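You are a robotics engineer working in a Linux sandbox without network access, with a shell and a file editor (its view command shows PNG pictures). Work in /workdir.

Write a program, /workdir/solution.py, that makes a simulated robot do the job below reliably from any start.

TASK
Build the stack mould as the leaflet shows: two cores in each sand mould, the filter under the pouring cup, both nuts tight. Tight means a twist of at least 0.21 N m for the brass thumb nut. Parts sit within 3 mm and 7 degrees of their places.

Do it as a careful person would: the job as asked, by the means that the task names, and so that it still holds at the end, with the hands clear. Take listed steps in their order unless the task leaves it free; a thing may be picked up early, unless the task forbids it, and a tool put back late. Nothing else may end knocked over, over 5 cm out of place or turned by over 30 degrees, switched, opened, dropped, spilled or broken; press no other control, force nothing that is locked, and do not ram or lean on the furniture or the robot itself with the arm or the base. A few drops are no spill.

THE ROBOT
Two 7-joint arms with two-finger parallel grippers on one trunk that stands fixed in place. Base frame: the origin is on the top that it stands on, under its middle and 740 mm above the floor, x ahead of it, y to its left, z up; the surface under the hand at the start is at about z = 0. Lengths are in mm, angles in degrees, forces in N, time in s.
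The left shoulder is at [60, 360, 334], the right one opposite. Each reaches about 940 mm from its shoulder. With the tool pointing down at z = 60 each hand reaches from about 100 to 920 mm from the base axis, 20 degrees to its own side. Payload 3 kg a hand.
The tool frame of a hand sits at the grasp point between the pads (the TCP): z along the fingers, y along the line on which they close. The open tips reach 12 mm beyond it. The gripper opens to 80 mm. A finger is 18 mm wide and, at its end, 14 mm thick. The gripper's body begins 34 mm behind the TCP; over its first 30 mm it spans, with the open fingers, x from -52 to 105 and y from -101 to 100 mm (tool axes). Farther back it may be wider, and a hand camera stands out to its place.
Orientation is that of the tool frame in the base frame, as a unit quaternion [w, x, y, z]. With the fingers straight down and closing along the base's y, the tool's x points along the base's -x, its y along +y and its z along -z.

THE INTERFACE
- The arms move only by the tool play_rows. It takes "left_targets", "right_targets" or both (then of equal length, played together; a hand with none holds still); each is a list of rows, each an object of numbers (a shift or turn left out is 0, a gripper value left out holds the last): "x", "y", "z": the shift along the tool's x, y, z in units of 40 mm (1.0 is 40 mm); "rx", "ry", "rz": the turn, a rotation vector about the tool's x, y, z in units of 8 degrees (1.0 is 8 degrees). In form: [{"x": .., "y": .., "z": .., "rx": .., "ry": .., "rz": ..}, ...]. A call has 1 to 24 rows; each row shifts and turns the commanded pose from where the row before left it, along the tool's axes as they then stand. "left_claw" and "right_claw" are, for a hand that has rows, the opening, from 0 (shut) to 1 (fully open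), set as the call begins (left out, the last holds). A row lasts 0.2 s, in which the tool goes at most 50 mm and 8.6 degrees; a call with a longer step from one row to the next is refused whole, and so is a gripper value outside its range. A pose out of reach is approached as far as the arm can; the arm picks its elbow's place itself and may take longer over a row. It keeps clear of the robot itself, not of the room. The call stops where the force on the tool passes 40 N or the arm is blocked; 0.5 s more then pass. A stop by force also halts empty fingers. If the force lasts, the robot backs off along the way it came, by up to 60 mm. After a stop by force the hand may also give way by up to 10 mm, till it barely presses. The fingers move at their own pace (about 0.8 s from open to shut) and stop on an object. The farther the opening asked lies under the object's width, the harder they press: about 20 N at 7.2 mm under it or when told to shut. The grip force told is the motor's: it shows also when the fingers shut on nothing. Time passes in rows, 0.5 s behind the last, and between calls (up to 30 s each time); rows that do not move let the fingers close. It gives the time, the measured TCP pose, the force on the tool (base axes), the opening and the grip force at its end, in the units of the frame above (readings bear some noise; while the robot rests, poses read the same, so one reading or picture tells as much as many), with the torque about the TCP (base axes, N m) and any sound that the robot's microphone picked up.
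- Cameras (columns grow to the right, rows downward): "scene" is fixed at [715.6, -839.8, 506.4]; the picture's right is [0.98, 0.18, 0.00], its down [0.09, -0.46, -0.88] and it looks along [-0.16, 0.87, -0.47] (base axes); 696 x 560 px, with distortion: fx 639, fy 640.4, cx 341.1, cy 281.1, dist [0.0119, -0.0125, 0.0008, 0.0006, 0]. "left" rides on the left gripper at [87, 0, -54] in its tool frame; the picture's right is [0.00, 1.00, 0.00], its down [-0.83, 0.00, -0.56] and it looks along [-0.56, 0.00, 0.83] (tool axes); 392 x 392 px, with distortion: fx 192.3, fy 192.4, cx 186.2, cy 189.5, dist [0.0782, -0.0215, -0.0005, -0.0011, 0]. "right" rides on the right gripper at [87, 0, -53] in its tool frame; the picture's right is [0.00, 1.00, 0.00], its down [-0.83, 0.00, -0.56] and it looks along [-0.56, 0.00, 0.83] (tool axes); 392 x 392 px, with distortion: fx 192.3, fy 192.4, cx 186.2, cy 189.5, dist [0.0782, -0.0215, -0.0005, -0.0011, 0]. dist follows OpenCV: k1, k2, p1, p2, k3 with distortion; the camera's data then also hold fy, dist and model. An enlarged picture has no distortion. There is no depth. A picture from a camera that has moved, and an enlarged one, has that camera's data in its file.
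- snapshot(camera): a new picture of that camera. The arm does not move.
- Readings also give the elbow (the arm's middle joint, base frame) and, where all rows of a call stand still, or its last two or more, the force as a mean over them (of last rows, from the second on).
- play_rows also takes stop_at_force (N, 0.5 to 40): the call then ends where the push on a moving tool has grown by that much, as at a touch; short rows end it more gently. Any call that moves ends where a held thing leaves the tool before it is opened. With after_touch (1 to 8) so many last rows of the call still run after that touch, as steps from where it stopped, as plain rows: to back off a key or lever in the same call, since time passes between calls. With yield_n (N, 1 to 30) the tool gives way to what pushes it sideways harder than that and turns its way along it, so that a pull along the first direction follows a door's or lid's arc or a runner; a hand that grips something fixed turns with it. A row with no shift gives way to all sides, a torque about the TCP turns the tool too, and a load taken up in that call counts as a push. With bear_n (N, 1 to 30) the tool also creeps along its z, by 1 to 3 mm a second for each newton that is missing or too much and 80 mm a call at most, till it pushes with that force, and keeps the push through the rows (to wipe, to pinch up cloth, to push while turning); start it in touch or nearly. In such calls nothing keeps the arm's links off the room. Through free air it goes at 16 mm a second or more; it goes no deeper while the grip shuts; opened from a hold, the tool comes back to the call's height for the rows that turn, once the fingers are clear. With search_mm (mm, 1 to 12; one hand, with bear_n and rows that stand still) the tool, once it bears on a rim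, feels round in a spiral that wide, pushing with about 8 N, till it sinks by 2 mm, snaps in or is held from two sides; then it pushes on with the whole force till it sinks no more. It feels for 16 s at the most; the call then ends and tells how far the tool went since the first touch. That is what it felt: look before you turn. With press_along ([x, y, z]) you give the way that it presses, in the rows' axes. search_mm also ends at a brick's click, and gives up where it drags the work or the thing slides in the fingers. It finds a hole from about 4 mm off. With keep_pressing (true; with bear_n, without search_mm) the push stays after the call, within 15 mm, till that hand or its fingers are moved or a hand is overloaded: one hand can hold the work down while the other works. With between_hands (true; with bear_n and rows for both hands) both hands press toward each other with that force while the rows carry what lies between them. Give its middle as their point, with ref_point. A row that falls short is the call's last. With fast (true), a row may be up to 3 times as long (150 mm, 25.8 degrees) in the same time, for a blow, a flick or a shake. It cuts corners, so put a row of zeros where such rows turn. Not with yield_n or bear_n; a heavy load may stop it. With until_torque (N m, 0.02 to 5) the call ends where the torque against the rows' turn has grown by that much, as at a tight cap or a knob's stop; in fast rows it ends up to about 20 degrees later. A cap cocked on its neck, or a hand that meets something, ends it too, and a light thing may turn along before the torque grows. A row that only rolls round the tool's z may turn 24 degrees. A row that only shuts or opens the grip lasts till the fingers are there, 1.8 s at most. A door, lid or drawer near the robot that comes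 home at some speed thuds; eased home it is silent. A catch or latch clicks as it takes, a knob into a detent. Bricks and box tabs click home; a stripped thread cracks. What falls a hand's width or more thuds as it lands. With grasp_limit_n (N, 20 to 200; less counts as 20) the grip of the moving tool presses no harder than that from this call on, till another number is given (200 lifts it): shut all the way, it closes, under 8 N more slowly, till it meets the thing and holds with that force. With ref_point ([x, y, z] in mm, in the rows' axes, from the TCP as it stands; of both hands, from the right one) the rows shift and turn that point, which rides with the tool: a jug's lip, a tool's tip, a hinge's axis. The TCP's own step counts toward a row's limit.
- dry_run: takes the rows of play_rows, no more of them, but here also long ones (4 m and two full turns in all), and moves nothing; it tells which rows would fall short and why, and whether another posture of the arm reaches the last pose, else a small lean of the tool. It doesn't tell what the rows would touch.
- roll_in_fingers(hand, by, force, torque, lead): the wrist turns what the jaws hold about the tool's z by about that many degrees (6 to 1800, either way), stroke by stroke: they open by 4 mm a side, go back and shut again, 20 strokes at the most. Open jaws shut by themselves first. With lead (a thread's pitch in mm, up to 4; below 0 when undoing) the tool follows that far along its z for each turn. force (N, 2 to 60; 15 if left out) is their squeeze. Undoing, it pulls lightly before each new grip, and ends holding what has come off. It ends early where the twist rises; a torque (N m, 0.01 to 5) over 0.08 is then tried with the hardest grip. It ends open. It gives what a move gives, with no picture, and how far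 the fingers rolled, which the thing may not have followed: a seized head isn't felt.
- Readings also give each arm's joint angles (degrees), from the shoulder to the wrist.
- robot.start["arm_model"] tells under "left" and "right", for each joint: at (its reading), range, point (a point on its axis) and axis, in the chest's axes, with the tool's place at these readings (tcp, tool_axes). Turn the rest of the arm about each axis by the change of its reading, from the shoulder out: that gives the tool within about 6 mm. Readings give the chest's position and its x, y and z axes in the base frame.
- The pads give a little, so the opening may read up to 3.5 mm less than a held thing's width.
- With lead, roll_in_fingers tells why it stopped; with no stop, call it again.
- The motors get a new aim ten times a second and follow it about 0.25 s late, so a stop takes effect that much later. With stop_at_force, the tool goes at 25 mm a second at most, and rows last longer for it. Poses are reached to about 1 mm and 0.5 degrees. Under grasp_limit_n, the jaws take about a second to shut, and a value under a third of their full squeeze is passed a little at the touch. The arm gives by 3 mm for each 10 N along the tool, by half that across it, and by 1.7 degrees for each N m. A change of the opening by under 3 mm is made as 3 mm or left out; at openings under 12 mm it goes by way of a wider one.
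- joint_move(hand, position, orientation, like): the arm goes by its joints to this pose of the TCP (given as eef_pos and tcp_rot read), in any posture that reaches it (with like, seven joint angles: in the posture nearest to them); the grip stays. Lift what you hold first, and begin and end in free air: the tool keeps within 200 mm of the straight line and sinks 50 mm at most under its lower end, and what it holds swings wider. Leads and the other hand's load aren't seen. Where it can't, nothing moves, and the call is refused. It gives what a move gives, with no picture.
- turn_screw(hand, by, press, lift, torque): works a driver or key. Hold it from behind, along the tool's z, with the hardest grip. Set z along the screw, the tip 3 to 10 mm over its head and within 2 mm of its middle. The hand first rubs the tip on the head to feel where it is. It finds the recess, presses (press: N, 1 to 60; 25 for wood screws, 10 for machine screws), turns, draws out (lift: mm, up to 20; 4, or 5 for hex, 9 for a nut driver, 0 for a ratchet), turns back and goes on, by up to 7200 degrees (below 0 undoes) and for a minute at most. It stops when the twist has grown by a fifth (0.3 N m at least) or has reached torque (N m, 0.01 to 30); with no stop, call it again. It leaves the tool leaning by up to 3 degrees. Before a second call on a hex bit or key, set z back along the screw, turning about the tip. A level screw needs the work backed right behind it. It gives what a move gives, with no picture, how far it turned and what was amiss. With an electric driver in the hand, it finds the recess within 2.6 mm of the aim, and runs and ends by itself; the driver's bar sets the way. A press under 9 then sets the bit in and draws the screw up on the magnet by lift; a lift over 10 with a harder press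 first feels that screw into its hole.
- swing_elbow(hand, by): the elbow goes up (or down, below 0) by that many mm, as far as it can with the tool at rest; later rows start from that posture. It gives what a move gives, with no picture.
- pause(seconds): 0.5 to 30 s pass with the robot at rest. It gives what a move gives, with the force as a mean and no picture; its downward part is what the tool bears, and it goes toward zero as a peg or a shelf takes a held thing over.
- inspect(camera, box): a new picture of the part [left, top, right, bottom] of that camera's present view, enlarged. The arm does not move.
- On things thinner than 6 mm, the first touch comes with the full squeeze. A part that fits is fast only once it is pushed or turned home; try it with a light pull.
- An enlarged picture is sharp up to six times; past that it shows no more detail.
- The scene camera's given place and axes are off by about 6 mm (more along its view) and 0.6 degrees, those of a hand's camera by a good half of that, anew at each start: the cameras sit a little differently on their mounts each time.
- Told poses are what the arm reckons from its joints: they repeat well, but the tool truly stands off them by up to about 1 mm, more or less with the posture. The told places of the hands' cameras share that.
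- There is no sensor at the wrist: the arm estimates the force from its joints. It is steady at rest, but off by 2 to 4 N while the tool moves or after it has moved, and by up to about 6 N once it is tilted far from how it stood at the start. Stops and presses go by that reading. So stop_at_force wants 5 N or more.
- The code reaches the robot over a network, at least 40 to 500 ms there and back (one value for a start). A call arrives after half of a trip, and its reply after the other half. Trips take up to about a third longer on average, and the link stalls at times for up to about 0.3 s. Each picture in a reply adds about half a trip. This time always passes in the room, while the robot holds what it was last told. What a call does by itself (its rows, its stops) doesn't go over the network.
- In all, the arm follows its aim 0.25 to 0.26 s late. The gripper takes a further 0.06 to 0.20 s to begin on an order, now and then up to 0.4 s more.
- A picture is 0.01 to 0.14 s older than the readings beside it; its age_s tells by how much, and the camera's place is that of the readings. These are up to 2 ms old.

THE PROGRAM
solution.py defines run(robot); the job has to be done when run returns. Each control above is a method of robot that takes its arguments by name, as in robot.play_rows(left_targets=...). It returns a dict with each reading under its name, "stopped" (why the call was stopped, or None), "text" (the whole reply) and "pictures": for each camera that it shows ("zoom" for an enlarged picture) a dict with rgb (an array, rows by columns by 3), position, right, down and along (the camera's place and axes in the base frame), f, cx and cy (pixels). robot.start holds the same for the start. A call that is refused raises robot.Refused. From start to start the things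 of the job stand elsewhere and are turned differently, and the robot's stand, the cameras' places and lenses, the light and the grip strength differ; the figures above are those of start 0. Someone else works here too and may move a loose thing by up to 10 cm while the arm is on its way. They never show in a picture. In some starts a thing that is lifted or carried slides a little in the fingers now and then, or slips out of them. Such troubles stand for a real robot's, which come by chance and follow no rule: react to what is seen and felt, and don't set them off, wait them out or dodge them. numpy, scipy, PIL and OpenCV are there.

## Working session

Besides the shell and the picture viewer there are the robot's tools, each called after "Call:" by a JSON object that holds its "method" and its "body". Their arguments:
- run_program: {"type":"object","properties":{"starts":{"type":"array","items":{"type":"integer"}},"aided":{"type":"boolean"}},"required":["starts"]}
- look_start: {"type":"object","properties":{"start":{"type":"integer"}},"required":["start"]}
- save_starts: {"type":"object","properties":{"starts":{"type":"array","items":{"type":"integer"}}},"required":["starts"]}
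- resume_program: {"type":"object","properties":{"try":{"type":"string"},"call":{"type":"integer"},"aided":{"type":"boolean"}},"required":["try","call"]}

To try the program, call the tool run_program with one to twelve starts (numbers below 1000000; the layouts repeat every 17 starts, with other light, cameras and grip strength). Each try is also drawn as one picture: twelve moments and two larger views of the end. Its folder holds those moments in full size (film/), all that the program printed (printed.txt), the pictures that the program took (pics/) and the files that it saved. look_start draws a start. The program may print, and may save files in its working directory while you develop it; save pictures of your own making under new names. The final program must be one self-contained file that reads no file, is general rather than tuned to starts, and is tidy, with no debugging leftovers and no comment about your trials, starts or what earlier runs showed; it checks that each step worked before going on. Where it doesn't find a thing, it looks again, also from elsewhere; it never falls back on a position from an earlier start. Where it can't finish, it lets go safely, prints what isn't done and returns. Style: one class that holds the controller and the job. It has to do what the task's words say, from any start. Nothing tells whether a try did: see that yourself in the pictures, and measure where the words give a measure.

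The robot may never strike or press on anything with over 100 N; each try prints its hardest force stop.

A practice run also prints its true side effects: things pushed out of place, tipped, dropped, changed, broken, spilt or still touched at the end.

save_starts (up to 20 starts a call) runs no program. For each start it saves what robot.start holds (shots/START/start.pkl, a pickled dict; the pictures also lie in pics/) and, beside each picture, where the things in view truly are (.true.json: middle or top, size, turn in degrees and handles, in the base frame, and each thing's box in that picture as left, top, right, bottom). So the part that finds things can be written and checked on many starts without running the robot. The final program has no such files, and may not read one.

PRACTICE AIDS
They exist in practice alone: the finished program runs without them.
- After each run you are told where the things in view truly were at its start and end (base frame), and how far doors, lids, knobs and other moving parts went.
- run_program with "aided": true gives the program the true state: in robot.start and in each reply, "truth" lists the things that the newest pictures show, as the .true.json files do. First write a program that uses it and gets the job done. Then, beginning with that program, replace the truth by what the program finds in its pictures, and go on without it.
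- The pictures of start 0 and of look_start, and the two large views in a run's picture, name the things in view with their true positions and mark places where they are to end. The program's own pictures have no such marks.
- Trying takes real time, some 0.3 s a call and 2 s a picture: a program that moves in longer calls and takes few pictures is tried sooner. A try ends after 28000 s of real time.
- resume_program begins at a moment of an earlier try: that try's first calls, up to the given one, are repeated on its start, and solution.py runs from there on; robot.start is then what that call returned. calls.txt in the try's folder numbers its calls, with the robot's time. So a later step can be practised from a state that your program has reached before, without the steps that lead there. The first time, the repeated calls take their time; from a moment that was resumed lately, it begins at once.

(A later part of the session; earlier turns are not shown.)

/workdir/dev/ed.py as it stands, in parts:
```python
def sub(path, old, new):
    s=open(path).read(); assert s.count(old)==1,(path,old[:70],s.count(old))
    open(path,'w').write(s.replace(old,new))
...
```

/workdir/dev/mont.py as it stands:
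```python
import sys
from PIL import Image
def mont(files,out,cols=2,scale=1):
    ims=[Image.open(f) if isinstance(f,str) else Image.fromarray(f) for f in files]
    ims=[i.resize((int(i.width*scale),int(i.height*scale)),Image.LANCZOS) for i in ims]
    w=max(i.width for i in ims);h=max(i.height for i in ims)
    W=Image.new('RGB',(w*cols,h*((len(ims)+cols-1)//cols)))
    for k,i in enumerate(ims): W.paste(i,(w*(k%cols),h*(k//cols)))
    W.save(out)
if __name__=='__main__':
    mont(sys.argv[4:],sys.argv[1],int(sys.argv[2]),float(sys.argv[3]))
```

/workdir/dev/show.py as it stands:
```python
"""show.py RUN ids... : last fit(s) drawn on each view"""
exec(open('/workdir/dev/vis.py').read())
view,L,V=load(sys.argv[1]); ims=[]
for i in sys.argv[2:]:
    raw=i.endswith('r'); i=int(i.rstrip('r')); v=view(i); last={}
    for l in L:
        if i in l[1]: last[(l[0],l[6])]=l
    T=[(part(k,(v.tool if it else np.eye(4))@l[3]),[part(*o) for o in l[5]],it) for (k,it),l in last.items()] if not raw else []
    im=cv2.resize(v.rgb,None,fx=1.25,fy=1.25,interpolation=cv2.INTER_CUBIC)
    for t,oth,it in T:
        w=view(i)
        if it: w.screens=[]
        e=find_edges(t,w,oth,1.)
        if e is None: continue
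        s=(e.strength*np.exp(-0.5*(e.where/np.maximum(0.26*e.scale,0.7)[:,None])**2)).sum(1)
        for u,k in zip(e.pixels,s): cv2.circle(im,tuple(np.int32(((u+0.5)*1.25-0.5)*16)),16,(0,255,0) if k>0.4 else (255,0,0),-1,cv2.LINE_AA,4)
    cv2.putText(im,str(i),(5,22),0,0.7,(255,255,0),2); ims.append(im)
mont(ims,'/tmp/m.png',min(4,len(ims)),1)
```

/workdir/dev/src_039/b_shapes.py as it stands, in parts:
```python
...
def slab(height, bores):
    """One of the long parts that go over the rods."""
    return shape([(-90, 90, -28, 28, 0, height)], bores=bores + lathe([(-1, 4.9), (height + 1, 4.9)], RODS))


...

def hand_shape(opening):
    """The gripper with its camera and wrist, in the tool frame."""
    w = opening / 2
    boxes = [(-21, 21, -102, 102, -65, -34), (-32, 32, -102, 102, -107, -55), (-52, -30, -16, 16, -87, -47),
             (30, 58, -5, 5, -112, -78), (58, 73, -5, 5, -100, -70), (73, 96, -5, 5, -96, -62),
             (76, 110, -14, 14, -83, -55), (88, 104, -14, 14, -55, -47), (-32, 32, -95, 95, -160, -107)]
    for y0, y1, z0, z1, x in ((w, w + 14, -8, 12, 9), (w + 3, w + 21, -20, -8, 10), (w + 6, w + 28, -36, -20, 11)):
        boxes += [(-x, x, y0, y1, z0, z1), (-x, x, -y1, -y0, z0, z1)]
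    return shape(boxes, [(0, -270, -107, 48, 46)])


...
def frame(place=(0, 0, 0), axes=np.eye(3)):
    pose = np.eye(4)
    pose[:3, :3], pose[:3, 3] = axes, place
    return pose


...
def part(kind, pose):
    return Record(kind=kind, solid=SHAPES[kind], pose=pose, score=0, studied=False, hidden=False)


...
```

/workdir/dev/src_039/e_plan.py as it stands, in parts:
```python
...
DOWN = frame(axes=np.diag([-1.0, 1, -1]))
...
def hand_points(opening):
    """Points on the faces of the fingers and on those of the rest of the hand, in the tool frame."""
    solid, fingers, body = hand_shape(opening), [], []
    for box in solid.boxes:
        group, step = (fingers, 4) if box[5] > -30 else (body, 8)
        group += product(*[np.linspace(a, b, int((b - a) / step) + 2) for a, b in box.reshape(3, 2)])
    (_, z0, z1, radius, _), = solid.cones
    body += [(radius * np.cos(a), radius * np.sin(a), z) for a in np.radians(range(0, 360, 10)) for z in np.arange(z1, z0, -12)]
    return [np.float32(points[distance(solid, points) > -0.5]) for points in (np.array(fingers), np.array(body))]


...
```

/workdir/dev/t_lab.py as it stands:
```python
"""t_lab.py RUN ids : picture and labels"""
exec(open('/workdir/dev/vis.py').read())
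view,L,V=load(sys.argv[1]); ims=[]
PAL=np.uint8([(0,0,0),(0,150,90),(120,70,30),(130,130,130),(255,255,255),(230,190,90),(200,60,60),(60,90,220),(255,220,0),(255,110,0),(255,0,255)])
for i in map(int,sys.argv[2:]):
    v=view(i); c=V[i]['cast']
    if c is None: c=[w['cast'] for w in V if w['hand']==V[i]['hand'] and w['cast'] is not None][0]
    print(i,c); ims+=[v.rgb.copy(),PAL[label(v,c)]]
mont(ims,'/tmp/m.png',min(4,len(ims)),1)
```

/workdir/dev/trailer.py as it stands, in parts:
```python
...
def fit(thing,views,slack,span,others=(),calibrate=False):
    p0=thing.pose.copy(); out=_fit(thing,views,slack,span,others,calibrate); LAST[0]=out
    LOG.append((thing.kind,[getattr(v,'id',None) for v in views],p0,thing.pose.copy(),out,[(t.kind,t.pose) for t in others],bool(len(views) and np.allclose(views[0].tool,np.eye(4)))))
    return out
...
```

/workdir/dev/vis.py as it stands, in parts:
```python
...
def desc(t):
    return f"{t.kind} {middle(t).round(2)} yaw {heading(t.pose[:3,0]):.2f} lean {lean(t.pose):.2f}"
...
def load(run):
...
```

View /tmp/m.png

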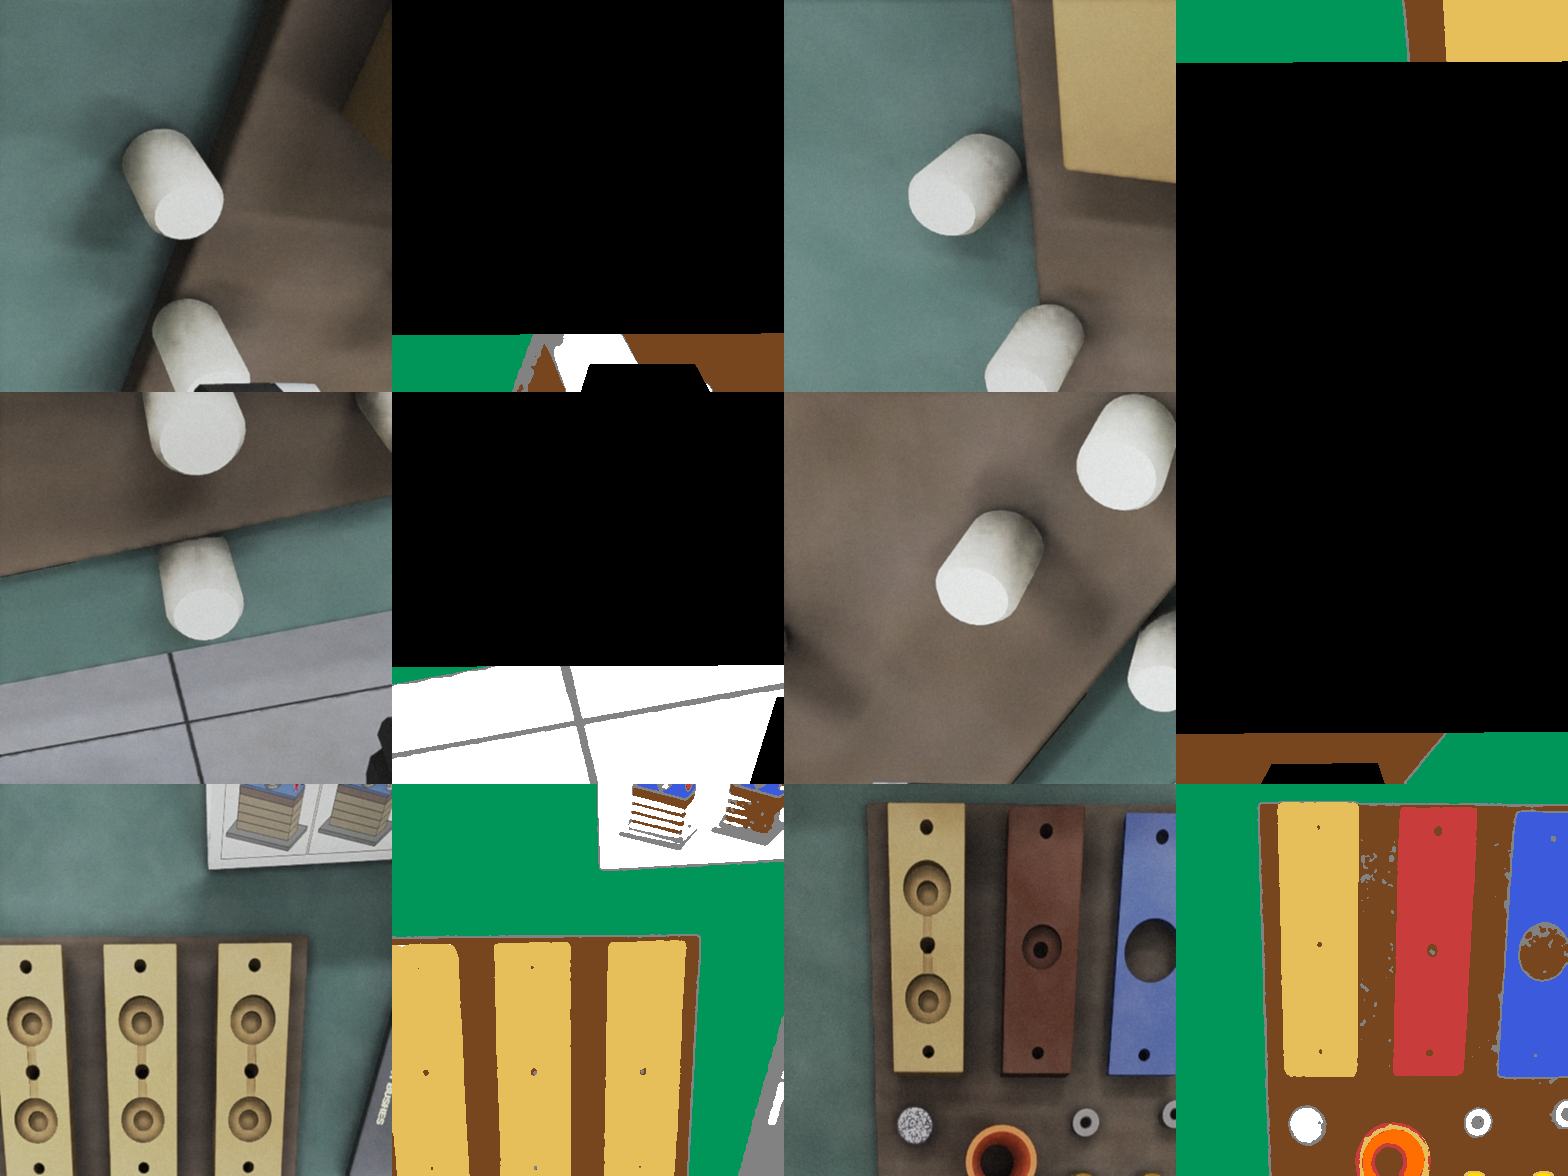

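```bash
cd /workdir; cat dev/ed.py; cat dev/t_cal.py; python - <<'E'
exec(open('dev/ed.py').read())
sub(B,'''def hand_shape(opening):
    """The gripper with its camera and wrist, in the tool frame."""
    w = opening / 2
    boxes = [(-21, 21, -102, 102, -65, -34), (-32, 32, -102, 102, -107, -55), (-52, -30, -16, 16, -87, -47),
             (30, 58, -5, 5, -112, -78), (58, 73, -5, 5, -100, -70), (73, 96, -5, 5, -96, -62),
             (76, 110, -14, 14, -83, -55), (88, 104, -14, 14, -55, -47), (-32, 32, -95, 95, -160, -107)]
''','''def hand_shape(opening, with_camera=False):
    """The gripper with its wrist, in the tool frame."""
    w = opening / 2
    boxes = [(-21, 21, -102, 102, -65, -34), (-32, 32, -102, 102, -107, -55), (-52, -30, -16, 16, -87, -47),
             (-32, 32, -95, 95, -160, -107)]
    if with_camera:
        boxes += [(30, 58, -5, 5, -112, -78), (58, 73, -5, 5, -100, -70), (73, 96, -5, 5, -96, -62),
                  (76, 110, -14, 14, -83, -55), (88, 104, -14, 14, -55, -47)]
''')
sub(P,"hand_shape(opening), [], []","hand_shape(opening, True), [], []")
E
grep -n "hand_shape" src/*; python dev/t_lab.py 039_start126 68 70 77 82 72 75; grep -h "calib" runs/03[5-9]*/printed.txt | cut -c1-100
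```

```text
def sub(path, old, new):
    s=open(path).read(); assert s.count(old)==1,(path,old[:70],s.count(old))
    open(path,'w').write(s.replace(old,new))
def between(path, a, b, new):
    s=open(path).read(); i=s.index(a); j=s.index(b,i) if b else len(s)
    open(path,'w').write(s[:i]+new+s[j:])
B,C,D,P,F=['/workdir/src/'+n for n in ('b_shapes.py','c_vision.py','d_survey.py','e_plan.py','f_job.py')]
import re,glob,sys,numpy as np
np.set_printoptions(suppress=True,precision=1)
for d in sorted(glob.glob(f'/workdir/runs/{sys.argv[1]}_*')):
    L=open(d+'/printed.txt').read().splitlines(); h='r'; E={'l':[],'r':[]}; cal=[]
    for l in L:
        m=re.match(r' +#\d+ t\d+ (\w) ',l)
        if m: h=m.group(1)
        if 'calib ' in l: cal.append(re.sub(' +',' ',l).replace('[ ','[')[7:].split('] [0')[0])
        m=re.search(r'confirm v\d+ True (mould|cover|plate) \[([^]]*)\].*true \[([^]]*)\]',l)
        if m: E[h].append(np.array(m.group(2).split(),float)-np.array(m.group(3).split(','),float))
    print(d[-2:],{k:np.median(v,axis=0).round(1).tolist() for k,v in E.items() if v},' | '.join(cal)[:150])
src/b_shapes.py:43:def hand_shape(opening, with_camera=False):
src/e_plan.py:30:    solid, fingers, body = hand_shape(opening, True), [], []
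src/f_job.py:177:                      gripper=Record(solid=hand_shape(self.reply[f'{hand}_grip_width']), pose=tool), screens=[])
68 [ 0.00541064 -0.00047061]
70 [ 0.00541064 -0.00047061]
77 [ 0.00541064 -0.00047061]
82 [ 0.00541064 -0.00047061]
72 [ 0.02894732 -0.02466723]
75 [ 0.02894732 -0.02466723]
   calib left [-3.74  2.59  0.52] [ 0.12  0.11 -0.43] [0.75 0.79 0.75 0.78]
   calib right [ 2.34 -2.5   3.6 ] [ 0.18 -0.07  0.04] [0.84 0.8  0.78 0.83]
   calib left [-1.35 -0.11  1.32] [ 0.19 -0.13  0.17] [0.76 0.78 0.79 0.78]
   calib right [ 0.87  1.68 -3.94] [ 0.09 -0.18  0.02] [0.76 0.74 0.69 0.68]
   calib left [ 5.33 -1.12 -2.25] [-0.17  0.25  0.27] [0.79 0.8  0.73 0.76]
   calib right [3.08 3.64 2.67] [0.07 0.12 0.4 ] [0.77 0.74 0.77 0.76]
   calib left [-1.67  2.42  3.  ] [ 0.12  0.04 -0.15] [0.8  0.81 0.76 0.8 ]
   calib right [-0.28 -0.42 -2.1 ] [-0.29 -0.09 -0.25] [0.69 0.78 0.8  0.72]
   calib left [-3.26  0.49  3.16] [ 0.01 -0.    0.14] [0.73 0.74 0.73 0.68]
   calib right [-0.76 -2.85 -8.27] [ 0.05  0.39 -0.08] [0.77 0.79 0.77 0.75]
   calib right [ 2.03  0.17 -3.3 ] [0.11 0.07 0.12] [0.76 0.67 0.75 0.74]
   calib left [ 1.35  2.71 -1.45] [0.3  0.19 0.11] [0.81 0.76 0.77 0.82]
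   calib left [-2.16 -3.97  3.85] [-0.37 -0.21  0.2 ] [0.66 0.68 0.71 0.67]
   calib right [-3.68  1.73 -0.98] [-0.29  0.17 -0.26] [0.79 0.77 0.78 0.8 ]
   calib left [ 4.   -2.86 -1.2 ] [0.33 0.02 0.02] [0.79 0.74 0.75 0.8 ]
   calib right [-2.62 -1.72  0.16] [-0.05 -0.    0.42] [0.79 0.75 0.76 0.77]
   calib left [ 3.39  2.91 -3.87] [ 0.22 -0.05 -0.26] [0.79 0.78 0.78 0.79]
   calib right [ 2.18  2.13 -3.42] [-0.29 -0.08  0.32] [0.73 0.75 0.69 0.68]
   calib left [1.08 0.54 1.17] [ 0.17  0.32 -0.13] [0.79 0.82 0.76 0.77]
   calib right [ 0.49 -0.47  0.24] [-0.08 -0.06  0.6 ] [0.77 0.74 0.73 0.76]
   calib left [ 2.64  1.4  -3.7 ] [-0.1   0.2  -0.03] [0.73 0.8  0.75 0.61]
   calib right [-0.49 -2.28  3.54] [-0.06 -0.26 -0.04] [0.72 0.67 0.73 0.8 ]
   calib left [  1.97  -4.84 -11.77] [ 0.08 -0.31  0.19] [0.73 0.76 0.8  0.72]
   calib right [-2.99  1.52 -0.63] [-0.16 -0.23  0.06] [0.76 0.77 0.77 0.69]
   calib left [ 1.5   1.65 -5.36] [ 0.35 -0.06  0.23] [0.79 0.83 0.73 0.69]
   calib right [-2.88  3.73  2.88] [-0.23 -0.33 -0.27] [0.81 0.78 0.8  0.83]
   calib left [ 2.87 -2.1  -1.87] [-0.11  0.11 -0.11] [0.72 0.73 0.79 0.78]
   calib right [ 2.28 -1.5   1.6 ] [ 0.21 -0.54 -0.16] [0.73 0.71 0.49 0.63]
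   calib left [-3.93 -1.73 -0.24] [-0.01 -0.21  0.33] [0.77 0.77 0.79 0.81]
   calib right [ 1.52  1.07 -1.25] [ 0.04 -0.13 -0.36] [0.77 0.74 0.78 0.77]
   calib left [-6.79  1.25  2.2 ] [-0.16 -0.26 -0.05] [0.84 0.77 0.77 0.82]
   calib right [ 3.72 -3.31 -2.98] [-0.04  0.25 -0.32] [0.78 0.78 0.79 0.7 ]
   calib left [-1.28  3.45 -2.69] [-0.14 -0.47 -0.2 ] [0.74 0.77 0.77 0.78]
   calib right [-2.51 -0.34  3.5 ] [ 0.19 -0.35 -0.14] [0.72 0.79 0.53 0.63]
   calib left [-2.6   0.65 -5.73] [ 0.12  0.06 -0.27] [0.74 0.75 0.75 0.76]
   calib right [-0.95  1.35  4.24] [ 0.29  0.04 -0.  ] [0.75 0.78 0.73 0.72]
   calib left [-2.29  1.56  1.03] [ 0.03  0.04 -0.04] [0.79 0.76 0.74 0.79]
   calib right [ 4.32  1.93 -3.05] [ 0.18 -0.06 -0.32] [0.82 0.75 0.78 0.8 ]
   calib left [0.67 2.   1.48] [-0.25  0.29 -0.03] [0.73 0.74 0.7  0.77]
   calib right [-4.55 -0.96  2.38] [ 0.04 -0.14  0.44] [0.73 0.81 0.78 0.73]
   calib left [ 2.08 -0.62 -4.65] [0.11 0.21 0.18] [0.78 0.83 0.81 0.79]
   calib right [-1.03  1.36  6.64] [ 0.16 -0.    0.12] [0.7  0.74 0.69 0.66]
   calib left [-1.23  2.4  -1.07] [-0.09  0.23  0.33] [0.75 0.79 0.77 0.75]
   calib right [-0.08  5.16 -3.53] [-0.06 -0.09  0.18] [0.78 0.8  0.81 0.81]
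   calib left [ 0.82  2.63 -0.56] [0.01 0.02 0.44] [0.72 0.77 0.77 0.69]
   calib right [ 0.32  0.35 -7.11] [-0.1  -0.01 -0.19] [0.78 0.74 0.82 0.82]
   calib left [-6.22 -1.93  5.63] [-0.44 -0.11  0.28] [0.75 0.72 0.74 0.8 ]
   calib right [ 1.33  1.06 -3.76] [ 0.2   0.12 -0.33] [0.79 0.72 0.75 0.78]
   calib left [-1.38  2.16  2.19] [-0.17 -0.42 -0.07] [0.7  0.66 0.67 0.71]
   calib right [ 0.36  3.04 -0.68] [-0.24 -0.16 -0.43] [0.7  0.83 0.83 0.78]
   calib left [-4.36  2.23  3.16] [0.09 0.23 0.03] [0.73 0.71 0.75 0.64]
   calib right [ 1.66 -0.65  1.93] [-0.48 -0.07  0.14] [0.75 0.73 0.73 0.77]
   calib left [0.73 2.79 1.94] [ 0.13  0.16 -0.34] [0.7  0.7  0.74 0.76]
   calib right [0.75 4.56 4.16] [-0.14  0.07  0.2 ] [0.79 0.79 0.81 0.78]
   calib left [-0.75  1.38  1.33] [-0.09  0.06  0.01] [0.8  0.78 0.75 0.74]
   calib right [ 0.46 -0.37  1.7 ] [-0.08 -0.05  0.32] [0.82 0.81 0.82 0.83]
   calib left [-2.09 -2.52 -7.77] [ 0.1  -0.41  0.12] [0.77 0.74 0.65 0.77]
   calib right [-0.47 -1.54  4.18] [-0.32 -0.28  0.01] [0.74 0.76 0.69 0.77]
   calib left [-0.6   3.69  1.6 ] [-0.28  0.4  -0.01] [0.8  0.83 0.78 0.81]
   calib right [-1.47 -1.11  2.1 ] [ 0.28  0.13 -0.11] [0.82 0.77 0.78 0.72]
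   calib left [ 1.12 -0.74  3.11] [ 0.11 -0.14  0.11] [0.77 0.77 0.75 0.78]
   calib right [0.02 2.51 0.07] [ 0.06 -0.29 -0.09] [0.76 0.72 0.68 0.77]
   calib left [ 3.85 -2.36 -3.15] [ 0.17 -0.08  0.18] [0.77 0.85 0.71 0.72]
   calib right [ 1.72  2.07 -4.17] [-0.03 -0.23  0.09] [0.69 0.75 0.73 0.76]
   calib left [-2.86 -0.55  4.27] [0.41 0.3  0.12] [0.81 0.84 0.77 0.81]
   calib right [1.88 0.03 3.09] [-0.17  0.02 -0.06] [0.77 0.78 0.73 0.69]
   !calibrate: the left camera does not measure a mould
   calib right [ 6.31 -0.09 -6.12] [-0.15 -0.29  0.15] [0.82 0.78 0.79 0.81]
   calib left [ 2.97  5.58 -5.67] [-0.15  0.21 -0.24] [0.67 0.77 0.76 0.55]
   calib left [ 0.66 -0.93  0.77] [ 0.12  0.02 -0.03] [0.76 0.7  0.73 0.8 ]
   calib right [ 4.23 -4.36 -3.27] [-0.33 -0.3  -0.08] [0.76 0.7  0.78 0.78]
   calib left [-4.85  0.48 -0.48] [ 0.06 -0.32 -0.2 ] [0.71 0.75 0.75 0.63]
   calib right [-1.49 -0.65 -1.95] [-0.53  0.17  0.15] [0.77 0.74 0.7  0.69]
   calib left [-2.15 -3.47 -0.91] [-0.1  -0.35  0.01] [0.79 0.77 0.76 0.78]
   calib right [-2.77 -0.55  1.29] [ 0.23 -0.21 -0.03] [0.69 0.71 0.83 0.76]
   calib left [ 0.52  0.12 -2.54] [-0.4   0.03  0.11] [0.77 0.79 0.69 0.69]
   calib right [ 0.61 -3.8  -4.46] [-0.02 -0.19  0.37] [0.73 0.62 0.54 0.72]
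   calib left [-2.82  3.37  3.91] [-0.02  0.05 -0.15] [0.69 0.66 0.78 0.7 ]
   calib right [-1.39 -0.09 -3.37] [0.13 0.01 0.46] [0.73 0.68 0.74 0.74]
   calib left [-0.22  0.94  1.71] [ 0.27  0.17 -0.45] [0.74 0.72 0.76 0.72]
   calib right [0.92 1.09 3.86] [ 0.04  0.08 -0.47] [0.77 0.75 0.68 0.73]
```

View /tmp/m.png

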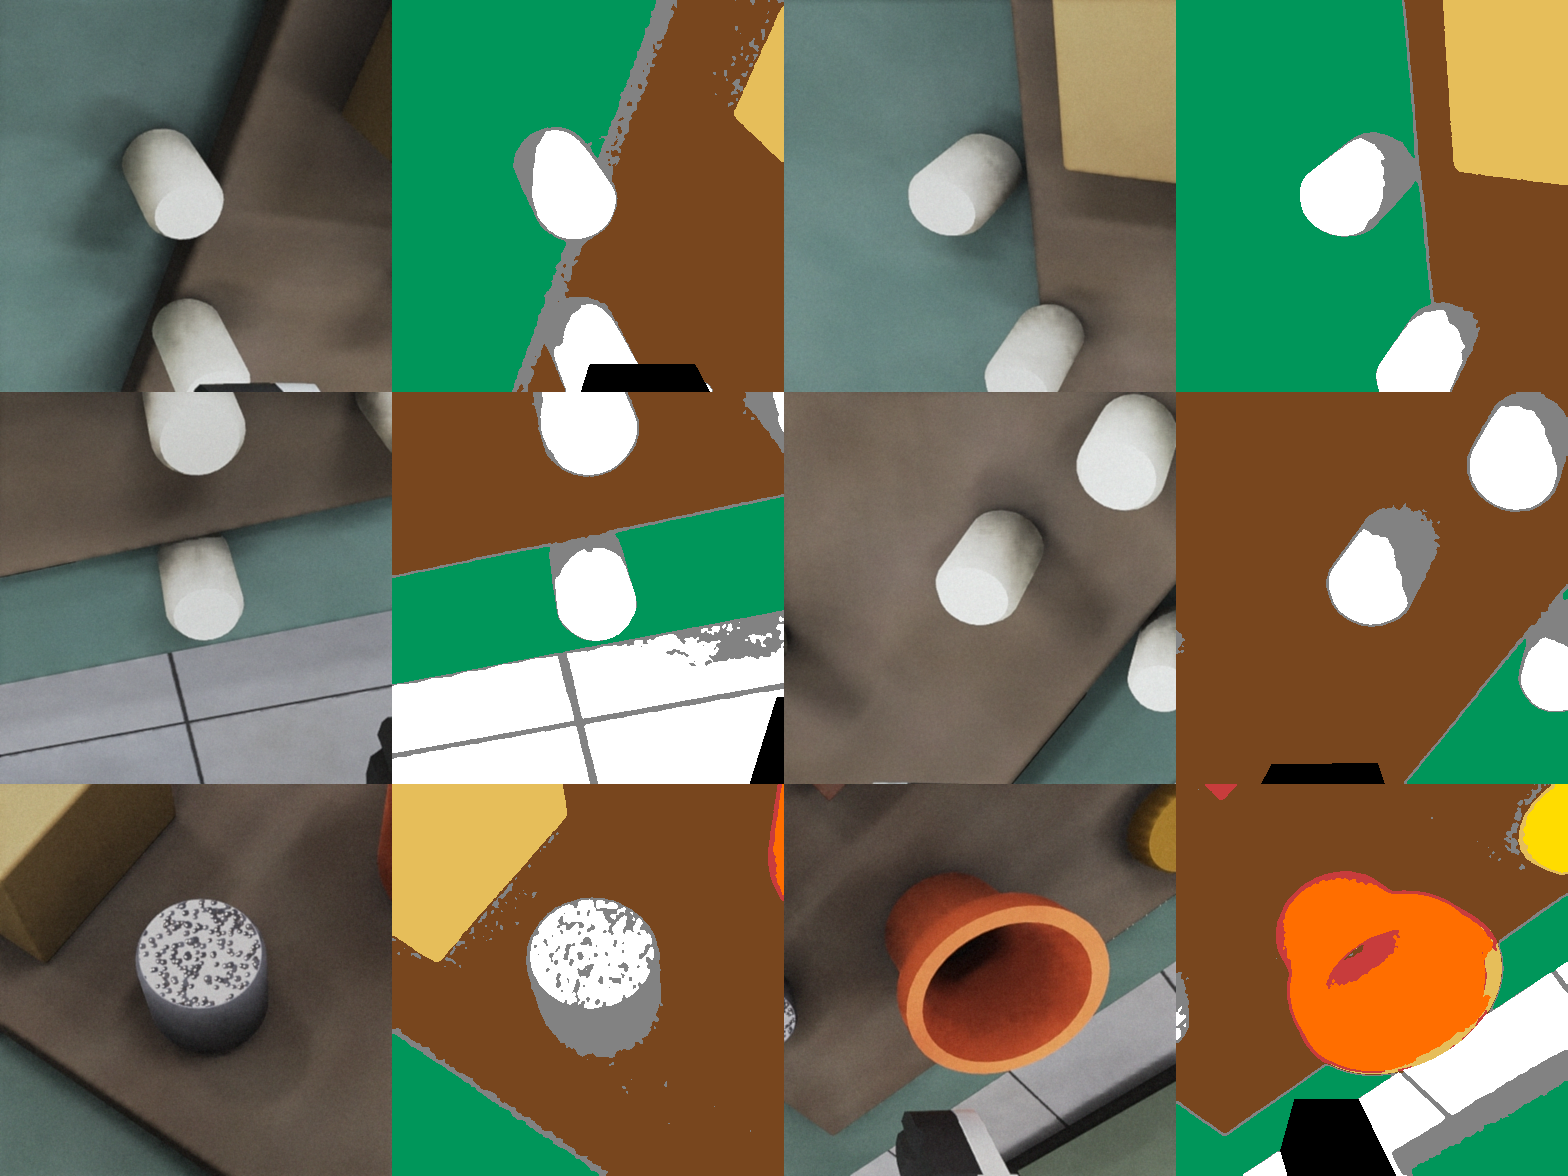

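```bash
cd /workdir; python dev/show.py 039_start126 24 25 26 27 28 29 30 31; cat > /tmp/c.py <<'E'
exec(open('/workdir/dev/vis.py').read())
np.set_printoptions(suppress=True,precision=2,linewidth=200)
view,L,V=load('039_start126')
for l in L:
    if len(l[1])==4 and l[1][0] in (24,28,56,60,64): print(l[0],l[1],desc(part(l[0],l[2])),'->',desc(part(l[0],l[3])),l[4])
E
python /tmp/c.py
```

```text
mould [24, 25, 26, 27] mould [466.36 271.45  23.73] yaw -0.07 lean 4.42 -> mould [464.78 275.52  24.76] yaw -1.55 lean 2.34 [0.19 0.16 0.5  0.16]
cover [28, 29, 30, 31] cover [466.74 359.93  16.13] yaw -0.08 lean 1.13 -> cover [464.   362.91  17.96] yaw 0.20 lean 0.39 [0.16 0.82 0.78 0.15]
cover [28, 29, 30, 31] cover [464.   362.91  22.  ] yaw 0.20 lean 0.39 -> cover [465.02 368.36  22.  ] yaw 0.01 lean 0.55 [0.19 0.81 0.74 0.53]
mould [56, 57, 58, 59] mould [ 467.21 -279.04   17.26] yaw 0.23 lean 0.55 -> mould [ 464.97 -277.9    24.23] yaw -0.03 lean 0.08 [0.81 0.78 0.8  0.81]
mould [56, 57, 58, 59] mould [ 464.97 -277.9    24.  ] yaw -0.03 lean 0.08 -> mould [ 464.98 -277.94   24.  ] yaw -0.00 lean 0.07 [0.82 0.78 0.79 0.81]
mould [60, 61, 62, 63] mould [465.9  272.09  25.61] yaw 0.06 lean 2.14 -> mould [464.55 276.66  23.53] yaw -1.60 lean 2.23 [0.17 0.17 0.49 0.22]
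cover [64, 65, 66, 67] cover [466.11 360.    19.71] yaw -0.14 lean 2.95 -> cover [463.55 364.25  20.57] yaw 0.74 lean 0.29 [0.28 0.75 0.8  0.15]
cover [64, 65, 66, 67] cover [463.55 364.25  22.  ] yaw 0.74 lean 0.29 -> cover [465.26 368.98  22.  ] yaw 0.15 lean 0.29 [0.67 0.77 0.76 0.55]
```

View /tmp/m.png

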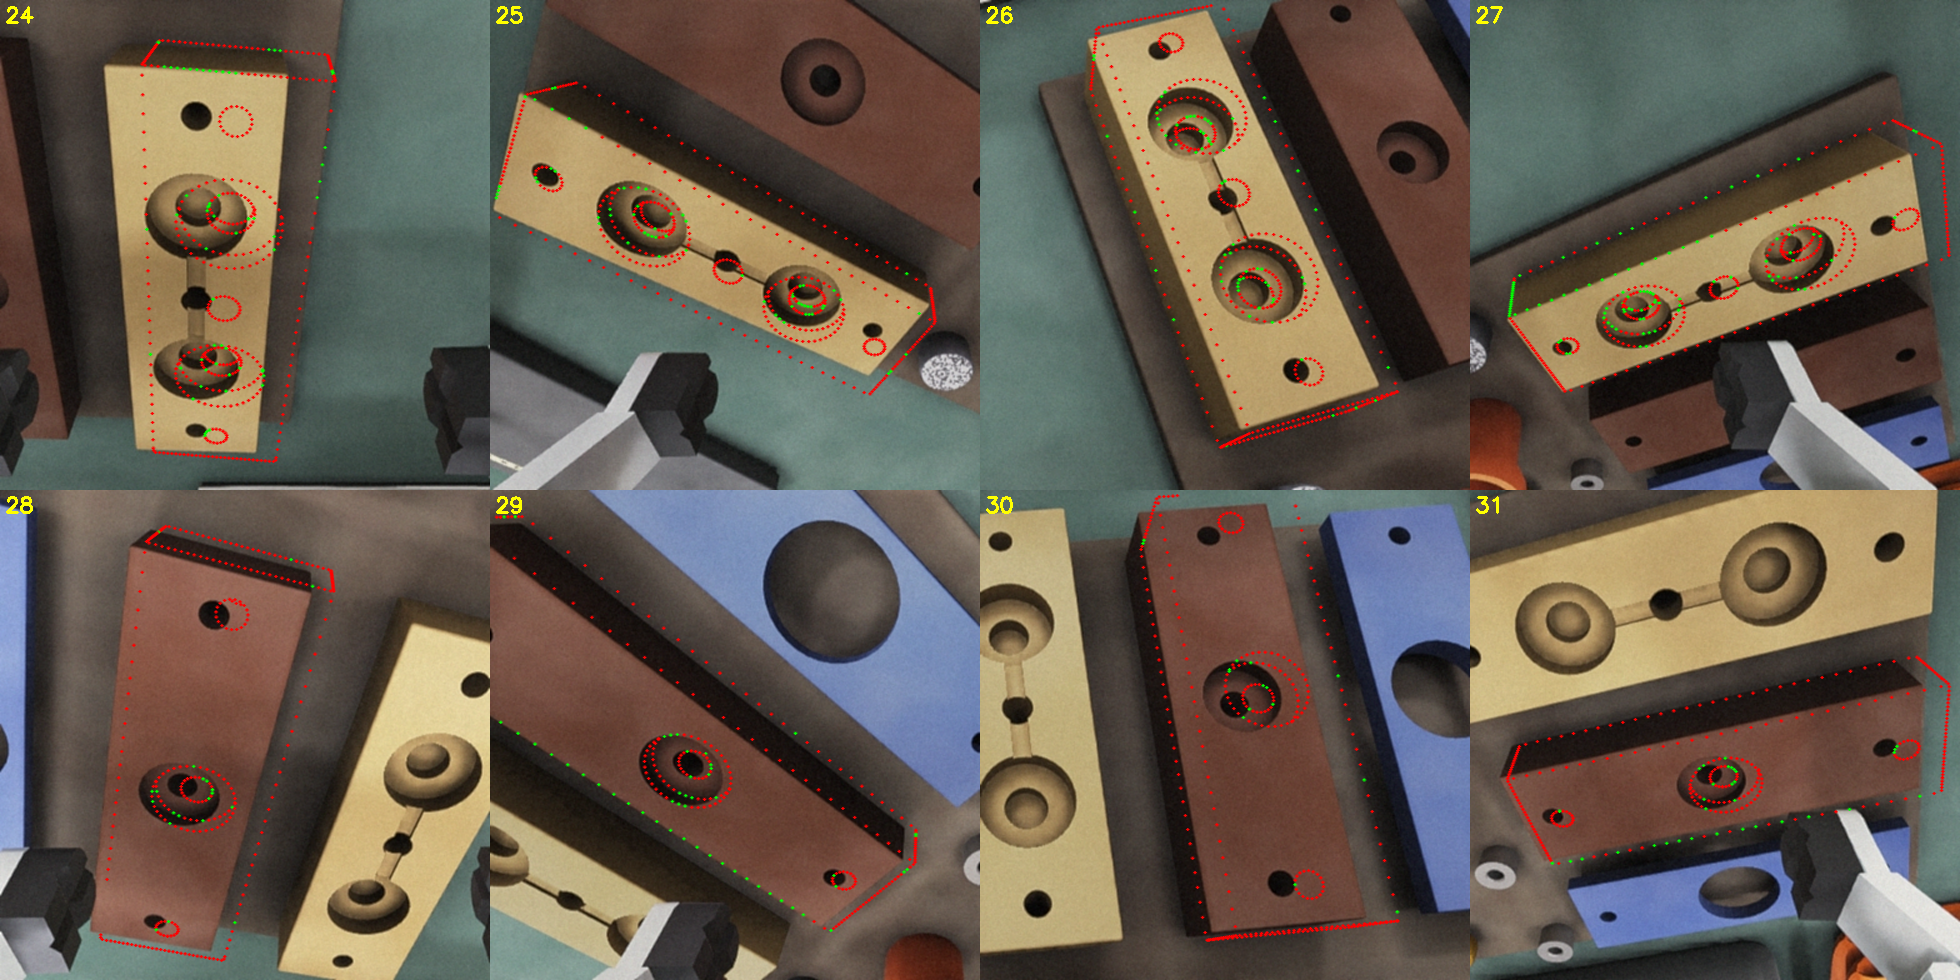

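```bash
cd /workdir; cat > dev/t_cal2.py <<'E'
exec(open('/workdir/dev/vis.py').read())
np.set_printoptions(suppress=True,precision=2,linewidth=200)
rng=np.random.default_rng(0)
def multi(slab,views,others,starts):
    best=(0,)
    for x,y in starts:
        found=part(slab.kind,frame((x,y,0))@slab.pose); views[0].correction[:]=DOWN@frame((x,y,0))@DOWN
        for span in (13,7): sup=fit(found,views,(3,3,5,5,5,5),span,others,calibrate=True)
        best=max(best,(sup.mean(),found.pose,views[0].correction.copy(),sup),key=lambda b:b[0])
    return best
for run in sys.argv[1:]:
    view,L,V=load(run); seen=set()
    for l in L:
        if len(l[1])==4 and l[1][0] not in seen and l[0] in('mould','cover') and l[1][3]-l[1][0]==3 and V[l[1][0]]['tool'][2,3]<250:
            seen.add(l[1][0]); c=np.eye(4); views=[view(i,c) for i in l[1]]; others=[part(*o) for o in l[5]]
            t=time.time(); a=multi(part(l[0],l[2]),views,others,[(0,0)]); b=multi(part(l[0],l[2]),views,others,[(0,0),(7,0),(-7,0),(0,7),(0,-7)])
            print(run,l[0],l[4],'|',a[3],a[2][:3,3],'|',b[3],b[2][:3,3],desc(part(l[0],b[1])),f'{time.time()-t:.0f}s')
E
(python dev/t_cal2.py 039_start126 039_start130 039_start127 037_start113 > /tmp/a.txt &  python dev/t_cal2.py 039_start128 039_start133 039_start119 037_start110 039_start121 039_start122 > /tmp/b.txt; wait); cat /tmp/a.txt /tmp/b.txt
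```

```text
039_start126 mould [0.19 0.16 0.5  0.16] | [0.2  0.33 0.53 0.63] [ 4.9   4.32 -7.22] | [0.69 0.77 0.65 0.64] [ 2.74  5.35 -4.94] mould [464.9  281.42  23.05] yaw -0.47 lean 0.17 2s
039_start126 cover [0.16 0.82 0.78 0.15] | [0.29 0.83 0.79 0.14] [ 1.87  0.7  -1.95] | [0.66 0.73 0.77 0.64] [ 2.3   5.68 -3.76] cover [465.22 369.48  20.09] yaw -0.57 lean 0.44 2s
039_start126 mould [0.81 0.78 0.8  0.81] | [0.81 0.78 0.8  0.81] [ 6.35 -0.15 -6.44] | [0.81 0.78 0.8  0.81] [ 6.3  -0.14 -6.41] mould [ 464.97 -277.89   24.23] yaw -0.03 lean 0.08 2s
039_start126 mould [0.17 0.17 0.49 0.22] | [0.5  0.77 0.7  0.78] [ 2.87  4.92 -4.38] | [0.76 0.78 0.7  0.79] [ 2.83  5.01 -4.34] mould [464.85 281.48  22.74] yaw -0.33 lean 0.11 2s
039_start126 cover [0.28 0.75 0.8  0.15] | [0.67 0.76 0.76 0.61] [ 2.66  5.46 -4.61] | [0.67 0.76 0.76 0.61] [ 2.66  5.46 -4.61] cover [465.22 369.22  20.96] yaw -0.14 lean 0.30 2s
039_start130 mould [0.78 0.79 0.78 0.77] | [0.78 0.79 0.78 0.77] [-2.11 -3.37 -1.44] | [0.78 0.79 0.78 0.77] [-2.11 -3.37 -1.44] mould [464.83 332.13  24.44] yaw 0.17 lean 0.06 2s
039_start130 mould [0.7  0.72 0.83 0.75] | [0.7  0.72 0.83 0.75] [-2.64 -0.54  0.93] | [0.7  0.72 0.83 0.75] [-2.64 -0.54  0.93] mould [ 465.06 -139.87   24.34] yaw -0.02 lean 0.11 2s
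039_start127 mould [0.75 0.7  0.74 0.79] | [0.75 0.7  0.74 0.79] [ 0.71 -0.87  0.5 ] | [0.75 0.71 0.75 0.79] [ 0.7  -0.93  0.52] mould [491.03 276.16  24.23] yaw 6.58 lean 0.13 2s
039_start127 mould [0.79 0.75 0.81 0.8 ] | [0.79 0.75 0.81 0.79] [ 4.45 -4.13 -4.56] | [0.79 0.75 0.81 0.79] [ 4.45 -4.13 -4.56] mould [ 465.16 -190.18   25.16] yaw 0.26 lean 0.07 3s
037_start113 mould [0.75 0.74 0.72 0.72] | [0.75 0.74 0.72 0.72] [-1.31  2.55  0.67] | [0.75 0.74 0.72 0.72] [-1.31  2.55  0.67] mould [465.28 331.75  25.28] yaw 0.26 lean 0.09 2s
037_start113 mould [0.7  0.83 0.82 0.77] | [0.7  0.83 0.83 0.78] [ 0.37  3.04 -0.86] | [0.7  0.83 0.83 0.78] [ 0.37  3.04 -0.86] mould [ 435.77 -279.39   20.87] yaw 82.61 lean 6.05 2s
039_start128 mould [0.48 0.75 0.73 0.69] | [0.71 0.76 0.75 0.64] [-4.35  0.47 -6.08] | [0.72 0.76 0.76 0.63] [-4.54  0.55 -4.37] mould [599.44 225.09  27.91] yaw 134.85 lean 0.06 2s
039_start128 mould [0.77 0.74 0.7  0.69] | [0.77 0.74 0.7  0.69] [-1.36 -0.65 -3.51] | [0.77 0.74 0.7  0.69] [-1.39 -0.65 -3.11] mould [ 264.66 -110.11   25.17] yaw 134.95 lean 0.18 3s
039_start133 mould [0.74 0.72 0.76 0.73] | [0.74 0.72 0.75 0.73] [ 0.13  0.94 -2.4 ] | [0.74 0.72 0.76 0.73] [ 0.11  0.94 -2.13] mould [589.58 231.36  27.83] yaw 135.37 lean 0.18 3s
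039_start133 mould [0.77 0.75 0.68 0.73] | [0.77 0.75 0.68 0.73] [0.91 1.09 3.97] | [0.77 0.75 0.68 0.73] [0.93 1.09 3.67] mould [ 265.13 -108.86   24.19] yaw 135.00 lean 0.32 2s
039_start119 mould [0.76 0.77 0.69 0.76] | [0.76 0.77 0.69 0.76] [-2.02 -2.33 -8.71] | [0.76 0.77 0.69 0.76] [-2.02 -2.32 -8.71] mould [464.71 232.01  24.79] yaw 0.11 lean 0.12 2s
039_start119 mould [0.74 0.76 0.68 0.77] | [0.74 0.76 0.69 0.77] [-0.51 -1.51  4.43] | [0.74 0.76 0.69 0.77] [-0.51 -1.51  4.43] mould [ 465.48 -328.18   23.78] yaw 0.03 lean 0.09 2s
037_start110 mould [0.77 0.77 0.77 0.78] | [0.77 0.77 0.78 0.79] [-1.31  2.32 -0.4 ] | [0.77 0.77 0.78 0.79] [-1.31  2.32 -0.4 ] mould [489.98 275.82  23.4 ] yaw 6.19 lean 0.38 2s
037_start110 mould [0.78 0.79 0.8  0.8 ] | [0.78 0.8  0.81 0.81] [-0.06  5.15 -3.62] | [0.78 0.79 0.81 0.81] [-0.04  5.13 -3.58] mould [ 464.49 -189.43   24.05] yaw -0.10 lean 0.21 2s
039_start121 mould [0.77 0.77 0.75 0.78] | [0.77 0.77 0.75 0.78] [ 1.18 -0.68  2.76] | [0.77 0.77 0.75 0.78] [ 1.18 -0.69  2.78] mould [464.68 282.    24.31] yaw 0.00 lean 0.16 3s
039_start121 mould [0.74 0.76 0.73 0.76] | [0.74 0.76 0.74 0.76] [ 0.15  2.31 -0.7 ] | [0.74 0.76 0.74 0.76] [ 0.15  2.31 -0.7 ] mould [ 465.35 -189.37   24.65] yaw -0.13 lean 0.07 2s
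039_start122 mould [0.77 0.84 0.73 0.74] | [0.77 0.84 0.74 0.74] [ 3.95 -2.42 -3.77] | [0.77 0.84 0.74 0.74] [ 3.95 -2.42 -3.77] mould [453.89 220.72  24.54] yaw 2.34 lean 0.20 2s
039_start122 mould [0.69 0.75 0.73 0.77] | [0.69 0.74 0.73 0.77] [ 1.7   2.11 -3.95] | [0.69 0.74 0.73 0.77] [ 1.69  2.12 -3.91] mould [ 439.83 -351.98   23.77] yaw 165.97 lean 0.18 2s
```

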